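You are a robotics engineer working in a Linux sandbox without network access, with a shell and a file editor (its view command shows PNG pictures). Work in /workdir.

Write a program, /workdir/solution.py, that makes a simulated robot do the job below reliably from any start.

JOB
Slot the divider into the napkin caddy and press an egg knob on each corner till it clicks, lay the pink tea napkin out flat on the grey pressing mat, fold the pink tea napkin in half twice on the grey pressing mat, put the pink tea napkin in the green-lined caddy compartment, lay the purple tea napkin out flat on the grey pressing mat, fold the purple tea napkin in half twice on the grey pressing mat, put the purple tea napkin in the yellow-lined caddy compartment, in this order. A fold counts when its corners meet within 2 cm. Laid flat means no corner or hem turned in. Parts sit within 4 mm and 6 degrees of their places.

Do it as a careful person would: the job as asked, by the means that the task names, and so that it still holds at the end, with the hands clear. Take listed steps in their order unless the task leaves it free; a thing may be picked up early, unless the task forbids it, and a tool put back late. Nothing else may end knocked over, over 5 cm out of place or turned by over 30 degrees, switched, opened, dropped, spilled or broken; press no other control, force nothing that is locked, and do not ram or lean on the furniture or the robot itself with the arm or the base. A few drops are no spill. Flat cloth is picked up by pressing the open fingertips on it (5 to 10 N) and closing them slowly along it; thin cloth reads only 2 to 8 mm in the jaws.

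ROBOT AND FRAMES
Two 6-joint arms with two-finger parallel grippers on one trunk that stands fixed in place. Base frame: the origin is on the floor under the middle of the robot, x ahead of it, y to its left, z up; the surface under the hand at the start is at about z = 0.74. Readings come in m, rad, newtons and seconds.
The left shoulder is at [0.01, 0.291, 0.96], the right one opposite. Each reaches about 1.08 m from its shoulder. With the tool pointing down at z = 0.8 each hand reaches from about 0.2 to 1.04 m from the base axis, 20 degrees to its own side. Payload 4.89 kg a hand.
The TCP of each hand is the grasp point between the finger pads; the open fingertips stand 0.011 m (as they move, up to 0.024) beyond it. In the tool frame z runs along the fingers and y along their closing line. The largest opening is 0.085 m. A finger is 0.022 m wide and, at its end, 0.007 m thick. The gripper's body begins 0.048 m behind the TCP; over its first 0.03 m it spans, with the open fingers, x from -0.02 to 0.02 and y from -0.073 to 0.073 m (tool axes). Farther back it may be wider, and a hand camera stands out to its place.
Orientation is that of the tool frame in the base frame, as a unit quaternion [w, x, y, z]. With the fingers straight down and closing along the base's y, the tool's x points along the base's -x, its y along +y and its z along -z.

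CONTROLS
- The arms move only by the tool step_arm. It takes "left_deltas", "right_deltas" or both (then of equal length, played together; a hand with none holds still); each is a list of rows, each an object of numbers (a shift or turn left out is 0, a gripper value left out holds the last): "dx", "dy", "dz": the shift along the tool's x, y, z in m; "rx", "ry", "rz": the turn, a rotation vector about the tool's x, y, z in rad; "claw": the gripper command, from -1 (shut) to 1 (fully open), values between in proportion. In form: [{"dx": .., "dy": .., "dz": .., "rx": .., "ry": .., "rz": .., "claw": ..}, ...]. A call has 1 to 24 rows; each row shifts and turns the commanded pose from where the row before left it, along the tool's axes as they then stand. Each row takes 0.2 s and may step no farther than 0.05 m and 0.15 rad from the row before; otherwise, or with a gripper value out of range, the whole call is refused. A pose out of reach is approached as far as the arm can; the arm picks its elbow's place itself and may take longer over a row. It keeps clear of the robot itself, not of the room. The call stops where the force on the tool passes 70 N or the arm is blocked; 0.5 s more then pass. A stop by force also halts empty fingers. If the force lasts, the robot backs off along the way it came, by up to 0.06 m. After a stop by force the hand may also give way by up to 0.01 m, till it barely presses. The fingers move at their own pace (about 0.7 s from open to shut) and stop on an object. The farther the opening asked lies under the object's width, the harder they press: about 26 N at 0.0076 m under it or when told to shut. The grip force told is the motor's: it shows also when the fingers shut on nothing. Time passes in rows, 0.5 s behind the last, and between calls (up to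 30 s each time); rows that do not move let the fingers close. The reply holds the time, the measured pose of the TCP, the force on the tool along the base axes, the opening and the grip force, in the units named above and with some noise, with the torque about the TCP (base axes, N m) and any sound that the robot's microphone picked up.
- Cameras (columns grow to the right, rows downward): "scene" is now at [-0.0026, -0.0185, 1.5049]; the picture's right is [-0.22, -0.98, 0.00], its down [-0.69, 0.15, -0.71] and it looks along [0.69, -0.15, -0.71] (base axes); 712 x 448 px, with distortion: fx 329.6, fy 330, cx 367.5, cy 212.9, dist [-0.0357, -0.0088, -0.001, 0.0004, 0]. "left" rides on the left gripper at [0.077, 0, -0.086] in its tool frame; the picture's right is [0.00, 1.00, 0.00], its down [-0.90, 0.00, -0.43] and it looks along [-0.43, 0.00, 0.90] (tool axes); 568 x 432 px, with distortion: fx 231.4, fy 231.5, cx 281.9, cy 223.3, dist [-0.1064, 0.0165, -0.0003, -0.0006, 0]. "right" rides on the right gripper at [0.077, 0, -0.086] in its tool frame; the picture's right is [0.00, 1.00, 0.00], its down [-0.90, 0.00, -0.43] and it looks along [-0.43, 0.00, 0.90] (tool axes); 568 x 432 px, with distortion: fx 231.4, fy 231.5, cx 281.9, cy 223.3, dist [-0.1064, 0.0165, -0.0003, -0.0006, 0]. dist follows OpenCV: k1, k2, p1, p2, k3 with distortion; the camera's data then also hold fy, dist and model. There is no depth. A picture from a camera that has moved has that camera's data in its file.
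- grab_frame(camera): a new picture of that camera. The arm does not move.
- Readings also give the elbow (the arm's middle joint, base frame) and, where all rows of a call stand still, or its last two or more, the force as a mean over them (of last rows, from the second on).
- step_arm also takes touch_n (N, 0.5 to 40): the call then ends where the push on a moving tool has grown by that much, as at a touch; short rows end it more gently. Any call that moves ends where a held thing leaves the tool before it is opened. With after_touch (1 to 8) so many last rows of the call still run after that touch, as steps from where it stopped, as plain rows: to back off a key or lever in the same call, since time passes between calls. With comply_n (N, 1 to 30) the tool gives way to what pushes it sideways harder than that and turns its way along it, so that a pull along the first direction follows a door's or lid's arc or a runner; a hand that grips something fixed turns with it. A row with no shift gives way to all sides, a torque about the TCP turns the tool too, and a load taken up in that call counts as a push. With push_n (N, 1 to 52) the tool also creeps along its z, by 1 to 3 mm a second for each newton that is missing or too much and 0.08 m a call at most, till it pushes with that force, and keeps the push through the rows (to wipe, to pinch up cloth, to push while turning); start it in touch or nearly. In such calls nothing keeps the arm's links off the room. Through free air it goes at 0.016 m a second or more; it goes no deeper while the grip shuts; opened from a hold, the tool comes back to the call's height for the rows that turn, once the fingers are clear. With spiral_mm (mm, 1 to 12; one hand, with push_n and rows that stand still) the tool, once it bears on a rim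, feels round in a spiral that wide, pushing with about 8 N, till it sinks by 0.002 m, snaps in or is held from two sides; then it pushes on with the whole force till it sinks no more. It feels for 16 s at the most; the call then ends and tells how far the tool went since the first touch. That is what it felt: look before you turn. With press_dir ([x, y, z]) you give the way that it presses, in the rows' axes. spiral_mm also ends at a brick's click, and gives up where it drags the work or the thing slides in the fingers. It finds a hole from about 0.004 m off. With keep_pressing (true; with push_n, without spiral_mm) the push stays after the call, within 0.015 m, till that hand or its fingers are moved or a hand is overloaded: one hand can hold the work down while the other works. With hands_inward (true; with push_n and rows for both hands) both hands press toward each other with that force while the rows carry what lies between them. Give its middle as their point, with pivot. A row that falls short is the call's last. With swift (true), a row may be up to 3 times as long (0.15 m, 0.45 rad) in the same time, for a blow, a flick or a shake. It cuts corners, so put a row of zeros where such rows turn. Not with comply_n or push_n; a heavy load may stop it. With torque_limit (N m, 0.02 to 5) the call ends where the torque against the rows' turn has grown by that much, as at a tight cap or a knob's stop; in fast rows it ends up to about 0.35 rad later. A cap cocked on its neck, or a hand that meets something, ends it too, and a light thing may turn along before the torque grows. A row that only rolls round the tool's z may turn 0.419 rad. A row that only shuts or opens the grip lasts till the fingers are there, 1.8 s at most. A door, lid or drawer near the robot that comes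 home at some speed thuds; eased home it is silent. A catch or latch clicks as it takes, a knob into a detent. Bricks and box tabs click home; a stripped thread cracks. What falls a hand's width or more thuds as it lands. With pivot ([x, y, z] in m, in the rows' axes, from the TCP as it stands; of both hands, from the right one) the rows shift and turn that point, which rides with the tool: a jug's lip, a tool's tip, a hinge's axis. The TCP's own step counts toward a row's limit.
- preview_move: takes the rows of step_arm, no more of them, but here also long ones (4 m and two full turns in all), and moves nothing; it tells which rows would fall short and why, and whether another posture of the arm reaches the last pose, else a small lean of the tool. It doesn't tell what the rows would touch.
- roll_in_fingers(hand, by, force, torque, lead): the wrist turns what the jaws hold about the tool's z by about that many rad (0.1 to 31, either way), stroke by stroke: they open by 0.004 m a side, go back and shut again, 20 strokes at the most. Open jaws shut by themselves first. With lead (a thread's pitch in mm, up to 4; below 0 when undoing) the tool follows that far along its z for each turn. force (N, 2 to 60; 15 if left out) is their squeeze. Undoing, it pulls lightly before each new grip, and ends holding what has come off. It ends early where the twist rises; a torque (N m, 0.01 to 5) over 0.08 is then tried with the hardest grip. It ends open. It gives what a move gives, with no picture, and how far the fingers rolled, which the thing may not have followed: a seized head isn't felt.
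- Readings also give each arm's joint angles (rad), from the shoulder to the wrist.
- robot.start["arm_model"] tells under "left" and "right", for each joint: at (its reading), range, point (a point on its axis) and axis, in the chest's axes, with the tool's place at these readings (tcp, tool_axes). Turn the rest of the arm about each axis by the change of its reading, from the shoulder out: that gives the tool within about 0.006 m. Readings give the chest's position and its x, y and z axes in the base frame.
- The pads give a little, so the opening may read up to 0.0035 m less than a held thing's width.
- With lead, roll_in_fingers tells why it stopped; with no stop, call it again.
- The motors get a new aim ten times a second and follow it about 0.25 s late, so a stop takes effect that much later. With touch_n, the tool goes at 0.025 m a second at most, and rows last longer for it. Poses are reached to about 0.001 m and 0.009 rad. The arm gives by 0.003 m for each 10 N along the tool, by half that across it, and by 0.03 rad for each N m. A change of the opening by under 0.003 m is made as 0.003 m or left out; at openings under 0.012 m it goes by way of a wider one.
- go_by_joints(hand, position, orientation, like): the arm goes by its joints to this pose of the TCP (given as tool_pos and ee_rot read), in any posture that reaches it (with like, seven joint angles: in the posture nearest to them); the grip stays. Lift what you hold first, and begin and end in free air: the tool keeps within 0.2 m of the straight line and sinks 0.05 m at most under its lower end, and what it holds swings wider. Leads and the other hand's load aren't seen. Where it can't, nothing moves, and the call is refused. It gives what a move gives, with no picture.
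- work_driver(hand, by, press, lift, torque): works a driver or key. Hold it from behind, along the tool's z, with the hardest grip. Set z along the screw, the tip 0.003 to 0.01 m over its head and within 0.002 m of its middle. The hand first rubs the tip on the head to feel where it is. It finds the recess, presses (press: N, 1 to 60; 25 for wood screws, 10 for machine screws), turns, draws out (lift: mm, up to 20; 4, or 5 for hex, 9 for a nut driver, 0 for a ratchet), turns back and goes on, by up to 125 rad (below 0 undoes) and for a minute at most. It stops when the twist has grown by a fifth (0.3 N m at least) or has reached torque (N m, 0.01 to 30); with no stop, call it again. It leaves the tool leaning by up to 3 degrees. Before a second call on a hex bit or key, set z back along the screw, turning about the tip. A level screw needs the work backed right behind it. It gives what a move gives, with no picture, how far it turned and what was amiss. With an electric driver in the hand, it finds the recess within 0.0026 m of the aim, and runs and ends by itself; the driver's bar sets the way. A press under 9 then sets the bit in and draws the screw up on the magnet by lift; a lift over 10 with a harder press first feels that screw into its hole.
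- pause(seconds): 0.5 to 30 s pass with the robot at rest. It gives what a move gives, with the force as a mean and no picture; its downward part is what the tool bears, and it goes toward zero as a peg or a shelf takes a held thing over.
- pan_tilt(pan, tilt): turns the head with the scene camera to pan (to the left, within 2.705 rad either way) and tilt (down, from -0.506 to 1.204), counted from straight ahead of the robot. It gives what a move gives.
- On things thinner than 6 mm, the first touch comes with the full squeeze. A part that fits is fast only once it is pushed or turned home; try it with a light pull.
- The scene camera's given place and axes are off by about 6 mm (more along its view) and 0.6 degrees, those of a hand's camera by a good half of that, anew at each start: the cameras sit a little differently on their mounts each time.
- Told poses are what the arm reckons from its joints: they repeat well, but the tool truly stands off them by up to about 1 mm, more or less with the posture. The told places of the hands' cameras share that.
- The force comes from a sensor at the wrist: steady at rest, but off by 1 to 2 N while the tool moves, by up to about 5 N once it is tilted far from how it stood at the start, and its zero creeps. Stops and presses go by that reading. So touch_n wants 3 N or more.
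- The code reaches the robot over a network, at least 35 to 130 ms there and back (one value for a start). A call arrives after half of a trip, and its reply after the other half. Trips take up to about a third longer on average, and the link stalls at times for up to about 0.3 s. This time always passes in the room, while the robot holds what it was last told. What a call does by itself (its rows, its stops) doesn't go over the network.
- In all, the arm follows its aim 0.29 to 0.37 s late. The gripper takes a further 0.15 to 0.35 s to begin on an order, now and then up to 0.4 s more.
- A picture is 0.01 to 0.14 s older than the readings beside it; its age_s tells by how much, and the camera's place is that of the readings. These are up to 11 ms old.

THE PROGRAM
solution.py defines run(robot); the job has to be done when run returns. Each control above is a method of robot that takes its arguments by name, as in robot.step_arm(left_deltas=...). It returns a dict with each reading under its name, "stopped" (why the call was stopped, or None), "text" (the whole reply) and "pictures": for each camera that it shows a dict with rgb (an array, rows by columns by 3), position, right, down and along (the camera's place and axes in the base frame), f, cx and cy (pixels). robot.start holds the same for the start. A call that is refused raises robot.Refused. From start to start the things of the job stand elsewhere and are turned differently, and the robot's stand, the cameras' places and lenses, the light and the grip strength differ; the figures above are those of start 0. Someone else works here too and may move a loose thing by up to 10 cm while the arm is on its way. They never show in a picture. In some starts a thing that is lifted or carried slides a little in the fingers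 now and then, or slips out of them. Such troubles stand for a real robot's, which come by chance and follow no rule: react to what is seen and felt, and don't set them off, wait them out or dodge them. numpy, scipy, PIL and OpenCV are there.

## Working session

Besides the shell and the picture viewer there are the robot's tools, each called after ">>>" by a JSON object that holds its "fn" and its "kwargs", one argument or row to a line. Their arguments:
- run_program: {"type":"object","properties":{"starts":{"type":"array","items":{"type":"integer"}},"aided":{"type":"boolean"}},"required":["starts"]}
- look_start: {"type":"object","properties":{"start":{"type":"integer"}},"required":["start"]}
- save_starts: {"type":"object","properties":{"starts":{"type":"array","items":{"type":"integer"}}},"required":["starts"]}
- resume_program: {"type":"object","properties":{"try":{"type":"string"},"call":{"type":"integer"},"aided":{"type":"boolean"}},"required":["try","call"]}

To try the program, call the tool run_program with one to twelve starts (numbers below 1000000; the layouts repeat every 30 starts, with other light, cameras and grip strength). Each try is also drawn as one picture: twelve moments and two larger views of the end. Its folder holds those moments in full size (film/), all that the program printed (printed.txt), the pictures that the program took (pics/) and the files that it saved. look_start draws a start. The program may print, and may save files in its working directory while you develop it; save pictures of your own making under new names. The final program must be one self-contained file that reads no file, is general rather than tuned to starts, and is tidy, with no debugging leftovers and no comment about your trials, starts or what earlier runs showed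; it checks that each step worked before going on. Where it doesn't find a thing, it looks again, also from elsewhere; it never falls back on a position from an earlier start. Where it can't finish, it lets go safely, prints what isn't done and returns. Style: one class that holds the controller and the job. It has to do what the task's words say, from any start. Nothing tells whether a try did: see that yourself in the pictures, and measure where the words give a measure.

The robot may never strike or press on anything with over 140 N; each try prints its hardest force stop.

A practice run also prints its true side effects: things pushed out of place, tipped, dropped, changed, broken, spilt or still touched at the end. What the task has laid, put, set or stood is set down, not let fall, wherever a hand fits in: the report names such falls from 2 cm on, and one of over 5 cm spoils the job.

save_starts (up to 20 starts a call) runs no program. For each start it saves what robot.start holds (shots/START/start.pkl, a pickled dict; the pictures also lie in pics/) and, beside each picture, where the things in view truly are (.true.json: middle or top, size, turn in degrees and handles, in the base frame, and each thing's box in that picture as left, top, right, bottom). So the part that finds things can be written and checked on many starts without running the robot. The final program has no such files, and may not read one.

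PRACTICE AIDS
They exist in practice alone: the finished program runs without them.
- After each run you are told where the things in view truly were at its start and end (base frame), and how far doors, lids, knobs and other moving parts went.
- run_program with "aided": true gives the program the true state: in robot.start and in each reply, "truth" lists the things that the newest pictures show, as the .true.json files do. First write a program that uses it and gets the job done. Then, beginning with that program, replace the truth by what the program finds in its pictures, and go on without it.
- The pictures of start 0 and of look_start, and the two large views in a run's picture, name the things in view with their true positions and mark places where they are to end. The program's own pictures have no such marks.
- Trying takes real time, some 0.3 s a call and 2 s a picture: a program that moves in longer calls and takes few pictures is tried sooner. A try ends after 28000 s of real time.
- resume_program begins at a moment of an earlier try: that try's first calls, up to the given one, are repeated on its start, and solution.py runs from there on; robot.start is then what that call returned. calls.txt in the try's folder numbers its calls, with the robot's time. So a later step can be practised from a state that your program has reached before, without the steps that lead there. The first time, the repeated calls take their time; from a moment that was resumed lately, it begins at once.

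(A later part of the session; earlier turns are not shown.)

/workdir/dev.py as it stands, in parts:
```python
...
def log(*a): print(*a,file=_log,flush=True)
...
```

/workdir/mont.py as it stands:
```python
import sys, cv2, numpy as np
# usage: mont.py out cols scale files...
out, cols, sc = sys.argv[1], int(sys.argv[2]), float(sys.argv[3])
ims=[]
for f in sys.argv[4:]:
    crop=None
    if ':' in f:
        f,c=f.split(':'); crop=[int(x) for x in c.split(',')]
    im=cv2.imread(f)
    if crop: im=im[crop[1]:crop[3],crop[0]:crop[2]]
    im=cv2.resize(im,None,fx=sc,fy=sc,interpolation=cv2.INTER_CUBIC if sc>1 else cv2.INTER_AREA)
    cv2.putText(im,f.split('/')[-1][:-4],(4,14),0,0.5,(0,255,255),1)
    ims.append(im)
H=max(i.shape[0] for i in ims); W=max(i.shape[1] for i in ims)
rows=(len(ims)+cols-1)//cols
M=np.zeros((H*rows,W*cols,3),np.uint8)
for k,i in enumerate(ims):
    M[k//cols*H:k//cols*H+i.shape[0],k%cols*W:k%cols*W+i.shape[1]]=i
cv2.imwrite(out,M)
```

```bash
cd /workdir; cat > sum.sh <<'E'
#!/bin/bash
# sum.sh NNN : key lines of each try of a run
for d in runs/$1_*; do echo == $d; grep -E "ASSEMBLED|STUCK|END|DRAW|TRUE f|^box|UNDONE" $d/log.txt | sed -E 's/ \[\[.*\]\]\)? / /; s/np\.[a-zA-Z0-9_]+//g; s/([0-9]\.[0-9]{3})[0-9]+/\1/g; s/pink |spread |left|right//g' | tr -d "'{}:," | cut -c1-130; done
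E
chmod +x sum.sh; ./sum.sh 043; python3 mont.py tmp/m.png 8 0.6 runs/043_start0/d*.png runs/043_start2/d*.png runs/043_start5/d*.png runs/043_start13/d*.png
```

```text
== runs/043_start0
ASSEMBLED 229.5 210.119
DRAW 1 0.15 (0.17 0.807  [0.63 -0.01 0.44 0.0] (0.0 False)
DRAW 2 0.34 (0.34 0.775  [0.61 -0.22 -1.28 0.0]  [0.62 -0.28 1.86 0.0] (-0.291 False)
DRAW 3 0.34 (0.34 0.775  [0.69 -0.18 -2.81 0.0]  [0.62 -0.2 0.33 0.0] (1.236 False)
DRAW 4 0.34 (0.34 0.775  [0.64 -0.19 0.29 0.0] (0.0 False)
DRAW 5 0.32 (0.32 0.773  [0.69 -0.18 -2.16 0.0]  [0.62 -0.27 0.98 0.0] (0.593 False)
DRAW 6 0.31 (0.31 0.773  [0.68 -0.3 0.13 0.27]  [0.84 -0.28 0.13 -0.27] (-1.704 False)
DRAW 7 0.52 (0.52 0.778  [0.66 -0.34 -1.21 0.27]  [0.72 -0.45 1.93 0.27] (-0.362 False)
STUCK the napkin does not lie flat
END 449.1 555.295
== runs/043_start1
STUCK an egg knob did not click on
END 238.0 223.498
== runs/043_start13
ASSEMBLED 210.1 185.783
DRAW 1 0.16 (0.21 0.793  [0.6 0.27 0.79 0.0] (0.0 False)
DRAW 2 0.24 (0.24 0.791  [0.69 -0.07 -1.22 0.0]  [0.72 -0.15 1.92 0.0] (-0.353 False)
DRAW 3 0.46 (0.46 0.78  [0.7 -0.05 -2.22 0.0]  [0.64 -0.15 0.92 0.0] (0.646 False)
DRAW 4 0.66 (0.67 0.78  [0.68 -0.25 -0.06 0.0]  [0.88 -0.26 -0.06 0.0] (-1.514 True)
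DRAW 5 0.68 (0.68 0.768  [0.66 -0.05 -0.07 0.0]  [0.86 -0.07 3.07 0.0] (-1.496 True)
DRAW 6 0.96 (0.96 0.756  [0.63 -0.03 0.06 0.0]  [0.84 -0.02 0.06 0.0] (-1.628 True)
TRUE flat 0.97 0.765 sides 288 277 286 289 diag 415 390
DRAW 7 0.97 (0.97 0.765  [0.6 -0.04 -1.62 0.0]  [0.59 -0.24 1.52 0.0] (fold False)
TRUE fold1 0.48 0.771 sides 31 288 10 270 diag 270 289
box [0.305 0.157]
DRAW 8 0.48 (0.48 0.771  [0.7 -0.02 -2.97 0.15]  [0.59 -0.02 0.17 0.15] (fold True)
TRUE fold2 0.26 0.766 sides 26 12 18 6 diag 21 25
box [0.164 0.154]
DRAW 9 0.26 (0.26 0.766  [0.76 -0.15 1.44 0.0] (stow)
DRAW 10 0.25 (0.26 0.772  ()
END 555.6 821.077
== runs/043_start17
STUCK a corner of the caddy is out of reach
END 78.8 71.887
== runs/043_start2
ASSEMBLED 172.3 159.608
DRAW 1 0.18 (0.2 0.805  [0.5 0.42 0.66 0.0] (0.0 False)
DRAW 2 0.41 (0.41 0.775  [0.58 0.12 -2.4 0.0]  [0.48 0.04 0.74 0.0] (0.833 False)
DRAW 3 0.57 (0.56 0.79  [0.49 0.11 -1.57 0.0]  [0.49 0.0 1.57 0.0] (0.0 False)
DRAW 4 0.55 (0.54 0.789  [0.54 -0.04 -0.36 0.0]  [0.71 -0.11 2.78 0.0] (-1.209 False)
DRAW 5 0.56 (0.56 0.794  [0.63 0.17 -2.1 0.0]  [0.57 0.07 1.04 0.0] (0.531 False)
DRAW 6 0.53 (0.53 0.794  [0.63 0.16 -2.1 0.0]  [0.57 0.05 1.04 0.0] (0.532 False)
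DRAW 7 0.70 (0.68 0.764  [0.52 0.1 -0.08 0.0]  [0.72 0.08 3.06 0.0] (-1.492 True)
STUCK the napkin does not lie flat
END 406.5 524.407
== runs/043_start5
ASSEMBLED 208.5 188.183
DRAW 1 0.24 (0.26 0.798  [0.57 0.29 -1.31 0.0] (0.0 False)
DRAW 2 0.34 (0.33 0.783  [0.57 0.03 -1.32 0.0]  [0.59 -0.06 1.82 0.0] (-0.253 False)
DRAW 3 0.32 (0.33 0.783  [0.71 0.1 -2.82 0.0]  [0.6 0.06 0.32 0.0] (1.252 False)
DRAW 4 0.33 (0.33 0.783  [0.58 0.01 -1.6 0.0] (0.0 False)
DRAW 5 0.53 (0.53 0.769  [0.71 -0.11 -0.24 -0.15]  [0.55 -0.07 -0.24 0.15] (1.805 True)
DRAW 6 0.51 (0.51 0.767  [0.59 0.09 -0.19 0.0]  [0.75 0.06 2.95 0.0] (-1.380 True)
DRAW 7 0.49 (0.49 0.767  [0.6 0.09 -0.21 0.0]  [0.79 0.05 2.94 0.0] (-1.364 True)
STUCK the napkin does not lie flat
END 439.8 515.636
```

View /workdir/tmp/m.png

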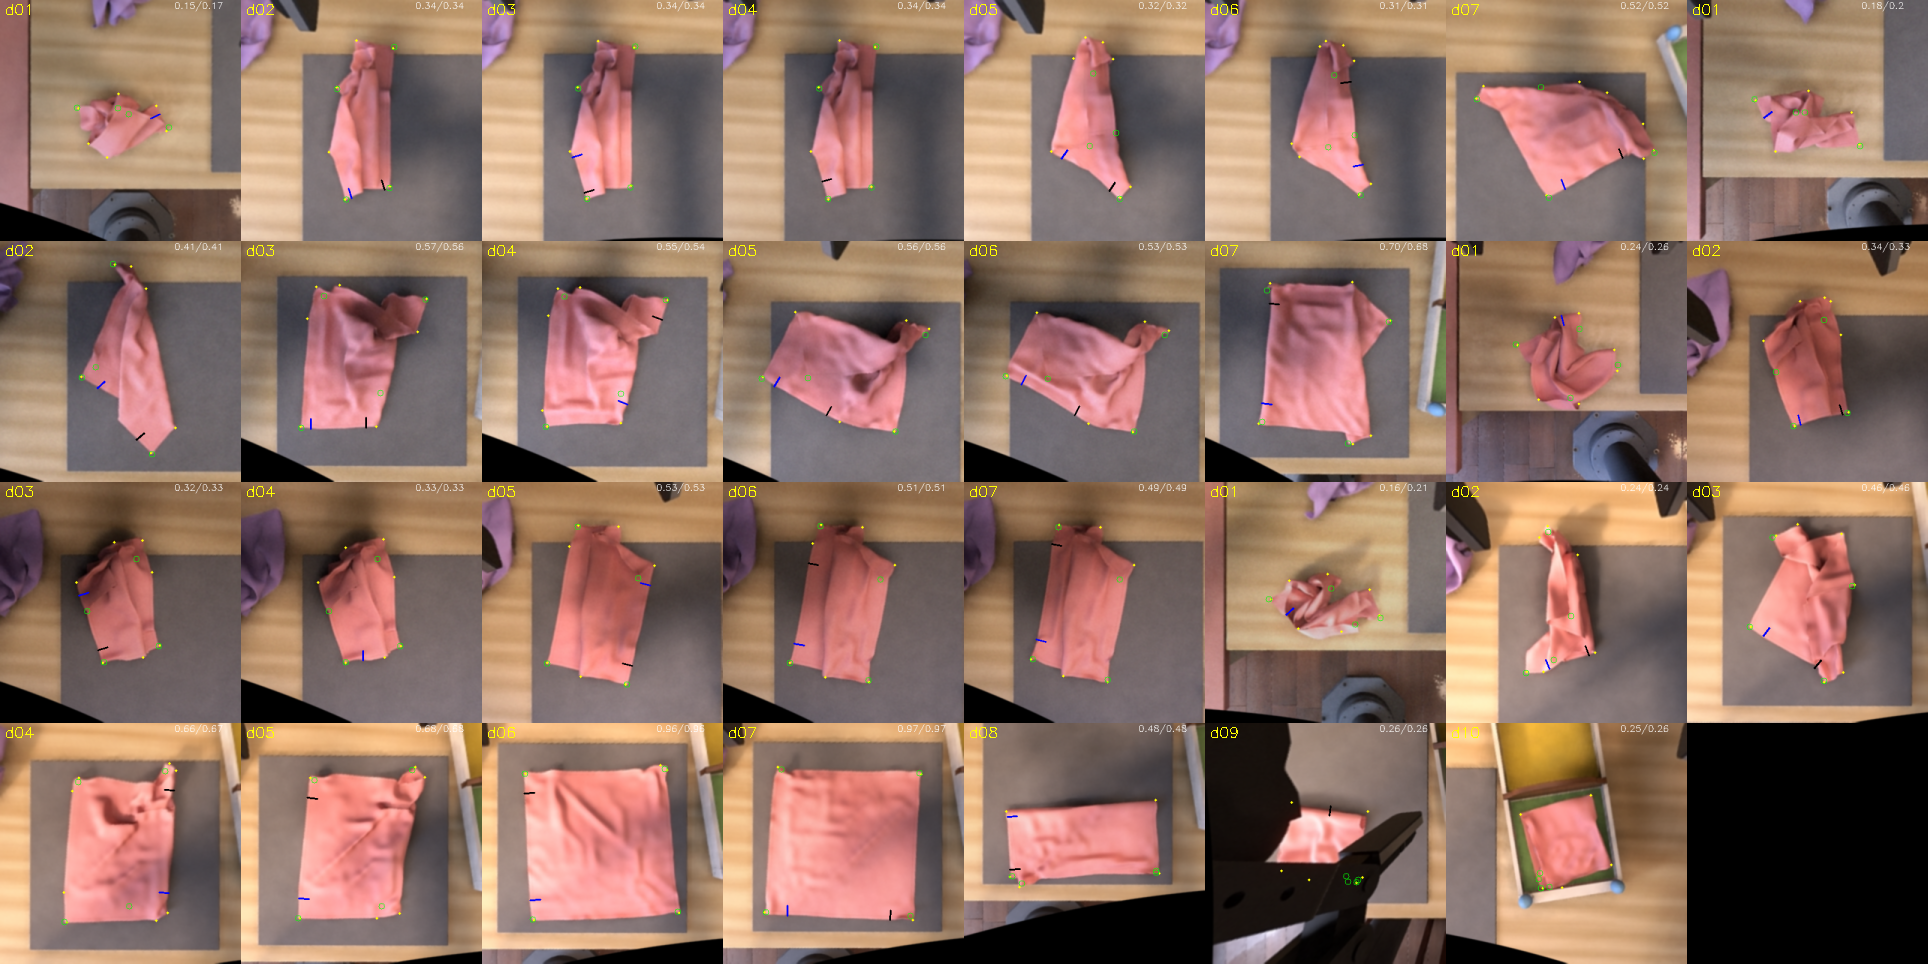

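```bash
cd /workdir && cat > grips.py <<'E'
import sys,re,glob
for d in sorted(glob.glob(f'runs/{sys.argv[1]}_*')):
    L=open(d+'/log.txt').read().split('\n'); print(d)
    for i,l in enumerate(L):
        if l.startswith('DRAW'):
            blk=[]
            for m in L[i+1:]:
                if m.startswith('DRAW'): break
                blk.append(m)
            pn=[k for k,m in enumerate(blk) if "push_n" in m]
            msg=set(x for m in blk for x in re.findall(r"(?:row \d+: |blocked \(|stopped in row \d+ \(\w+ hand\): )([^;')]{5,45})",m))
            o=lambda m:'/'.join(re.findall(r' o([\d.]+)',m))
            print(' ',l.split()[1],'open',[o(blk[k]) for k in range(pn[-1],min(pn[-1]+5,len(blk))) if o(blk[k])] if pn else None,'z',re.findall(r' (0\.7\d+) f',blk[pn[0]]) if pn else '',msg or '')
E
python3 grips.py 043; tail -32 runs/043_start1/log.txt | cut -c1-230 | head -20; grep -m3 -B3 "force on the tool" runs/043_start1/log.txt | cut -c1-300
```

```text
runs/043_start0
  1 open ['2.7', '2.7', '2.7', '2.7', '2.7'] z ['0.7639'] 
  2 open None z  {'the arm was blocked (arm near the other arm'}
  3 open None z  {'the arm was blocked (arm near the other arm'}
  4 open ['3.2', '3.2', '3.2', '3.2', '3.2'] z ['0.7688'] 
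  5 open ['4.0/0.0', '1.3/0.0', '16.4/16.0', '16.4/16.0', '16.4'] z ['0.7699', '0.7696'] 
  6 open ['2.3/2.3', '2.3/2.1', '2.3/2.1', '2.3/2.1', '2.3/2.3'] z ['0.7716', '0.7717'] 
  7 open ['1.7/6.3', '1.7/1.7', '1.7/1.7', '1.7/1.7', '1.7/2.1'] z ['0.7715', '0.7716'] 
runs/043_start1
runs/043_start13
  1 open ['3.5', '2.7', '2.7', '2.7', '2.7'] z ['0.7636'] 
  2 open ['1.6/1.6', '1.6/1.6', '1.6/1.6', '1.6/1.6', '1.6/1.6'] z ['0.7704', '0.7698'] 
  3 open ['1.6/2.0', '1.6/2.0', '1.6/2.0', '1.6/2.0', '1.6/2.0'] z ['0.7695', '0.7695'] 
  4 open ['1.6/2.3', '1.6/2.3', '1.6/2.3', '15.6/16.4', '15.6/16.4'] z ['0.7695', '0.7691'] {'the arm would meet the other arm'}
  5 open ['1.6/2.0', '1.6/2.0', '1.6/2.0', '1.6/2.0', '1.6/2.0'] z ['0.7694', '0.7693'] 
  6 open ['1.6/1.6', '1.6/1.6', '1.6/1.6', '1.6/1.6', '1.6/1.6'] z ['0.7694', '0.7693'] 
  7 open ['1.2/1.2', '1.2/1.2', '1.2/1.2', '1.2/1.2', '1.2/1.2'] z ['0.7694', '0.7693'] {'the held thing left the tool'}
  8 open ['2.0/2.0', '2.0/2.0', '2.0/2.0', '2.0/2.0', '2.0/2.0'] z ['0.7706', '0.7703'] 
  9 open ['2.7', '2.3', '2.3', '2.3'] z ['0.7689'] 
  10 open None z  
runs/043_start17
runs/043_start2
  1 open ['3.3', '2.6', '2.6', '2.6', '2.6'] z ['0.7638'] 
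  2 open ['3.3/1.7', '1.7/1.7', '1.7/1.7', '1.7/1.7', '1.7/1.7'] z ['0.7692', '0.7690'] 
  3 open ['0.0/1.7', '0.0/1.7', '15.8/15.5', '15.8/15.5', '15.5'] z ['0.7694', '0.7689'] 
  4 open ['2.0/1.7', '2.0/1.3', '2.0/1.3', '2.0/1.3', '2.0/1.3'] z ['0.7697', '0.7688'] 
  5 open ['0.0/0.7', '0.0/0.3', '15.8/16.5', '15.8/16.5', '16.5'] z ['0.7695', '0.7688'] {'the held thing left the tool'}
  6 open ['1.7/1.3', '1.7/0.7', '1.7/0.7', '1.7/0.7', '1.7/0.7'] z ['0.7693', '0.7690'] 
  7 open ['8.9/7.3', '2.0/5.9', '1.7/0.0', '15.5/15.8', '15.5/15.8'] z ['0.7696', '0.7689'] {'the held thing left the tool'}
runs/043_start5
  1 open ['5.3', '2.5', '2.5', '2.5', '2.5'] z ['0.7642'] 
  2 open ['1.5/0.0', '1.5/0.0', '15.5/16.0', '15.5/16.0', '16.0'] z ['0.7704', '0.7707'] {'the held thing left the tool'}
  3 open None z  {'the arm was blocked (arm near the other arm'}
  4 open ['4.7', '4.5', '4.5', '4.5', '4.5'] z ['0.7693'] 
  5 open ['0.0/0.0', '0.0/0.0', '16.0/16.0', '16.0/16.0', '16.0'] z ['0.7716', '0.7713'] {'the held thing left the tool'}
  6 open ['1.3/0.0', '1.3/0.0', '16.0/16.0', '16.0/16.0', '16.0'] z ['0.7703', '0.7702'] {'the held thing left the tool'}
  7 open ['2.0/1.5', '2.0/1.5', '1.5/1.5', '1.5/1.5', '1.5/1.5'] z ['0.7703', '0.7701'] 
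  . t=173.8/155 n14 r 0.6114 -0.0314 0.9681 f-0.3-1.0+0.0 o85.2 g0  ['stops so far: 4, the hardest at 92 N']
  . t=176.3/158 n6 r 0.5613 -0.0533 0.8180 f-0.6-0.8+0.1 o85.2 g0  ['stops so far: 4, the hardest at 92 N']
  . t=178.3/160 n5 r 0.5028 -0.0801 0.8144 f-0.1-0.7+0.1 o46.0 g0  ['stops so far: 4, the hardest at 92 N']
  . t=179.4/160 n2 r 0.5031 -0.0798 0.7740 f-0.3-1.1+0.1 o46.0 g0  ['stops so far: 4, the hardest at 92 N']
  . t=180.9/161 n1 r 0.5031 -0.0798 0.7740 f-0.1-1.3+0.4 o24.4 g38  ['stops so far: 4, the hardest at 92 N']
  . t=184.7/165 n17 r 0.9568 -0.4324 0.8584 f+5.0-1.1-1.3 o24.4 g38  ['stops so far: 5, the hardest at 92 N', 'stopped in row 16 (right hand): the force on the tool passed its limit at 70 N (the readings are from after the stop)']
egg [ 0.5033 -0.0795] [0.0124 0.0122] grip [-0.0003  0.      0.014 ] taken 31.0 carried 24.5 peg [ 0.9467 -0.4478] [ 0.     -0.0002] 0.0 0.0
  . t=188.5/170 n15 r 0.5022 -0.0754 0.8080 f-0.3-0.9+0.1 o24.4 g38  ['stops so far: 5, the hardest at 92 N']
  . t=190.0/172 n1 r 0.5022 -0.0759 0.7858 f+0.0-0.9+0.0 o24.4 g38 {'touch_n': 3.0} ['stops so far: 5, the hardest at 92 N']
  . t=191.3/173 n1 r 0.5021 -0.0759 0.7858 f+0.2-0.9+0.3 o46.0 g0  ['stops so far: 5, the hardest at 92 N']
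  . t=192.6/174 n3 r 0.5020 -0.0758 0.8359 f-0.1-0.7-0.8 o46.0 g0  ['stops so far: 5, the hardest at 92 N']
  . t=196.0/176 n14 r 0.7225 -0.3452 0.9504 f-0.3-0.7-0.2 o84.8 g0  ['stops so far: 5, the hardest at 92 N']
  . t=199.8/179 n14 r 0.6125 -0.0302 0.9693 f-0.6-0.7-0.2 o84.8 g0  ['stops so far: 5, the hardest at 92 N']
  . t=202.1/182 n6 r 0.5753 -0.0441 0.8191 f-0.3-0.7+0.3 o84.8 g0  ['stops so far: 5, the hardest at 92 N']
  . t=204.1/184 n5 r 0.5301 -0.0667 0.8156 f+0.2-1.0+0.1 o46.0 g0  ['stops so far: 5, the hardest at 92 N']
  . t=205.2/185 n2 r 0.5303 -0.0668 0.7746 f+0.1-0.8+0.2 o46.0 g0  ['stops so far: 5, the hardest at 92 N']
  . t=207.2/186 n1 r 0.5303 -0.0669 0.7747 f+0.1-1.1+0.1 o23.7 g38  ['stops so far: 5, the hardest at 92 N']
  . t=211.1/191 n17 r 0.9554 -0.4298 0.8627 f-0.8-0.3+1.0 o23.7 g38  ['stops so far: 6, the hardest at 92 N', 'stopped in row 16 (right hand): the force on the tool passed its limit at 70 N (the readings are from after the stop)']
egg [ 0.53   -0.0667] [0.0125 0.0125] grip [0.0003 0.     0.0146] taken 27.0 carried 24.5 peg [ 0.9476 -0.4473] [0.0012 0.0004] 0.0 0.0
  . t=212.5/193 n4 r 0.9482 -0.4445 0.8388 f-17.4-0.2-0.4 o23.7 g38  ['stops so far: 7, the hardest at 92 N', 'stopped in row 4 (right hand): the force on the tool passed its limit at 70 N (the readings are from after the stop)']
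  . t=93.0/78 n2 r 0.4100 -0.0148 0.7753 f-0.2-0.6+0.6 o46.4 g0  
  . t=94.1/79 n2 r 0.4103 -0.0145 0.7748 f-0.3-0.6+0.6 o46.4 g0  
  . t=96.0/81 n1 r 0.4103 -0.0145 0.7747 f+0.0-0.7+0.6 o24.8 g38  
  . t=100.0/85 n17 r 0.9489 -0.2781 0.8589 f+0.3+0.3+1.3 o24.8 g38  ['stops so far: 1, the hardest at 70 N', 'stopped in row 17 (right hand): the force on the tool passed its limit at 70 N (the readings are from after the stop)']
--
  . t=130.4/112 n2 r 0.4594 0.0788 0.7764 f-0.1-0.9+0.2 o46.4 g0  ['stops so far: 1, the hardest at 70 N']
  . t=131.5/113 n2 r 0.4585 0.0783 0.7758 f-0.1-0.9+0.6 o46.4 g0  ['stops so far: 1, the hardest at 70 N']
  . t=133.6/115 n1 r 0.4587 0.0785 0.7766 f+0.0-0.9+2.5 o23.7 g38  ['stops so far: 1, the hardest at 70 N']
  . t=138.0/120 n20 r 0.9549 -0.4271 0.8625 f-0.3-0.4+1.1 o23.7 g38  ['stops so far: 2, the hardest at 70 N', 'stopped in row 19 (right hand): the force on the tool passed its limit at 70 N (the readings are from after the stop)']
egg [0.4588 0.0784] [0.0125 0.012 ] grip [-0.0003 -0.      0.0158] taken 26.0 carried 23.5 peg [ 0.9482 -0.4475] [ 0.0022 -0.    ] 0.0 0.0
  . t=139.2/122 n4 r 0.9537 -0.4330 0.8546 f+0.2-0.8-1.4 o23.7 g38  ['stops so far: 3, the hardest at 70 N', 'stopped in row 3 (right hand): the force on the tool passed its limit at 70 N (the readings are from after the stop)']
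```

```bash
cd /workdir && wc -l src/*.py && cat build.sh
```

```text
   76 src/00_head.py
  186 src/10_motion.py
  209 src/20_camera.py
  111 src/30_survey.py
  240 src/40_assembly.py
  168 src/50_cloth.py
  120 src/60_flatten.py
   85 src/70_fold.py
    3 src/99_run.py
 1198 total
#!/bin/bash
# build.sh            -> final program ; build.sh exp.py -> dev program
cd /workdir
if [ -z "$1" ]; then cat src/*.py > solution.py; else cat $(ls src/*.py | grep -v 99_run) dev.py dbg.py cal.py "$@" > solution.py; fi
python3 -m py_compile solution.py
```

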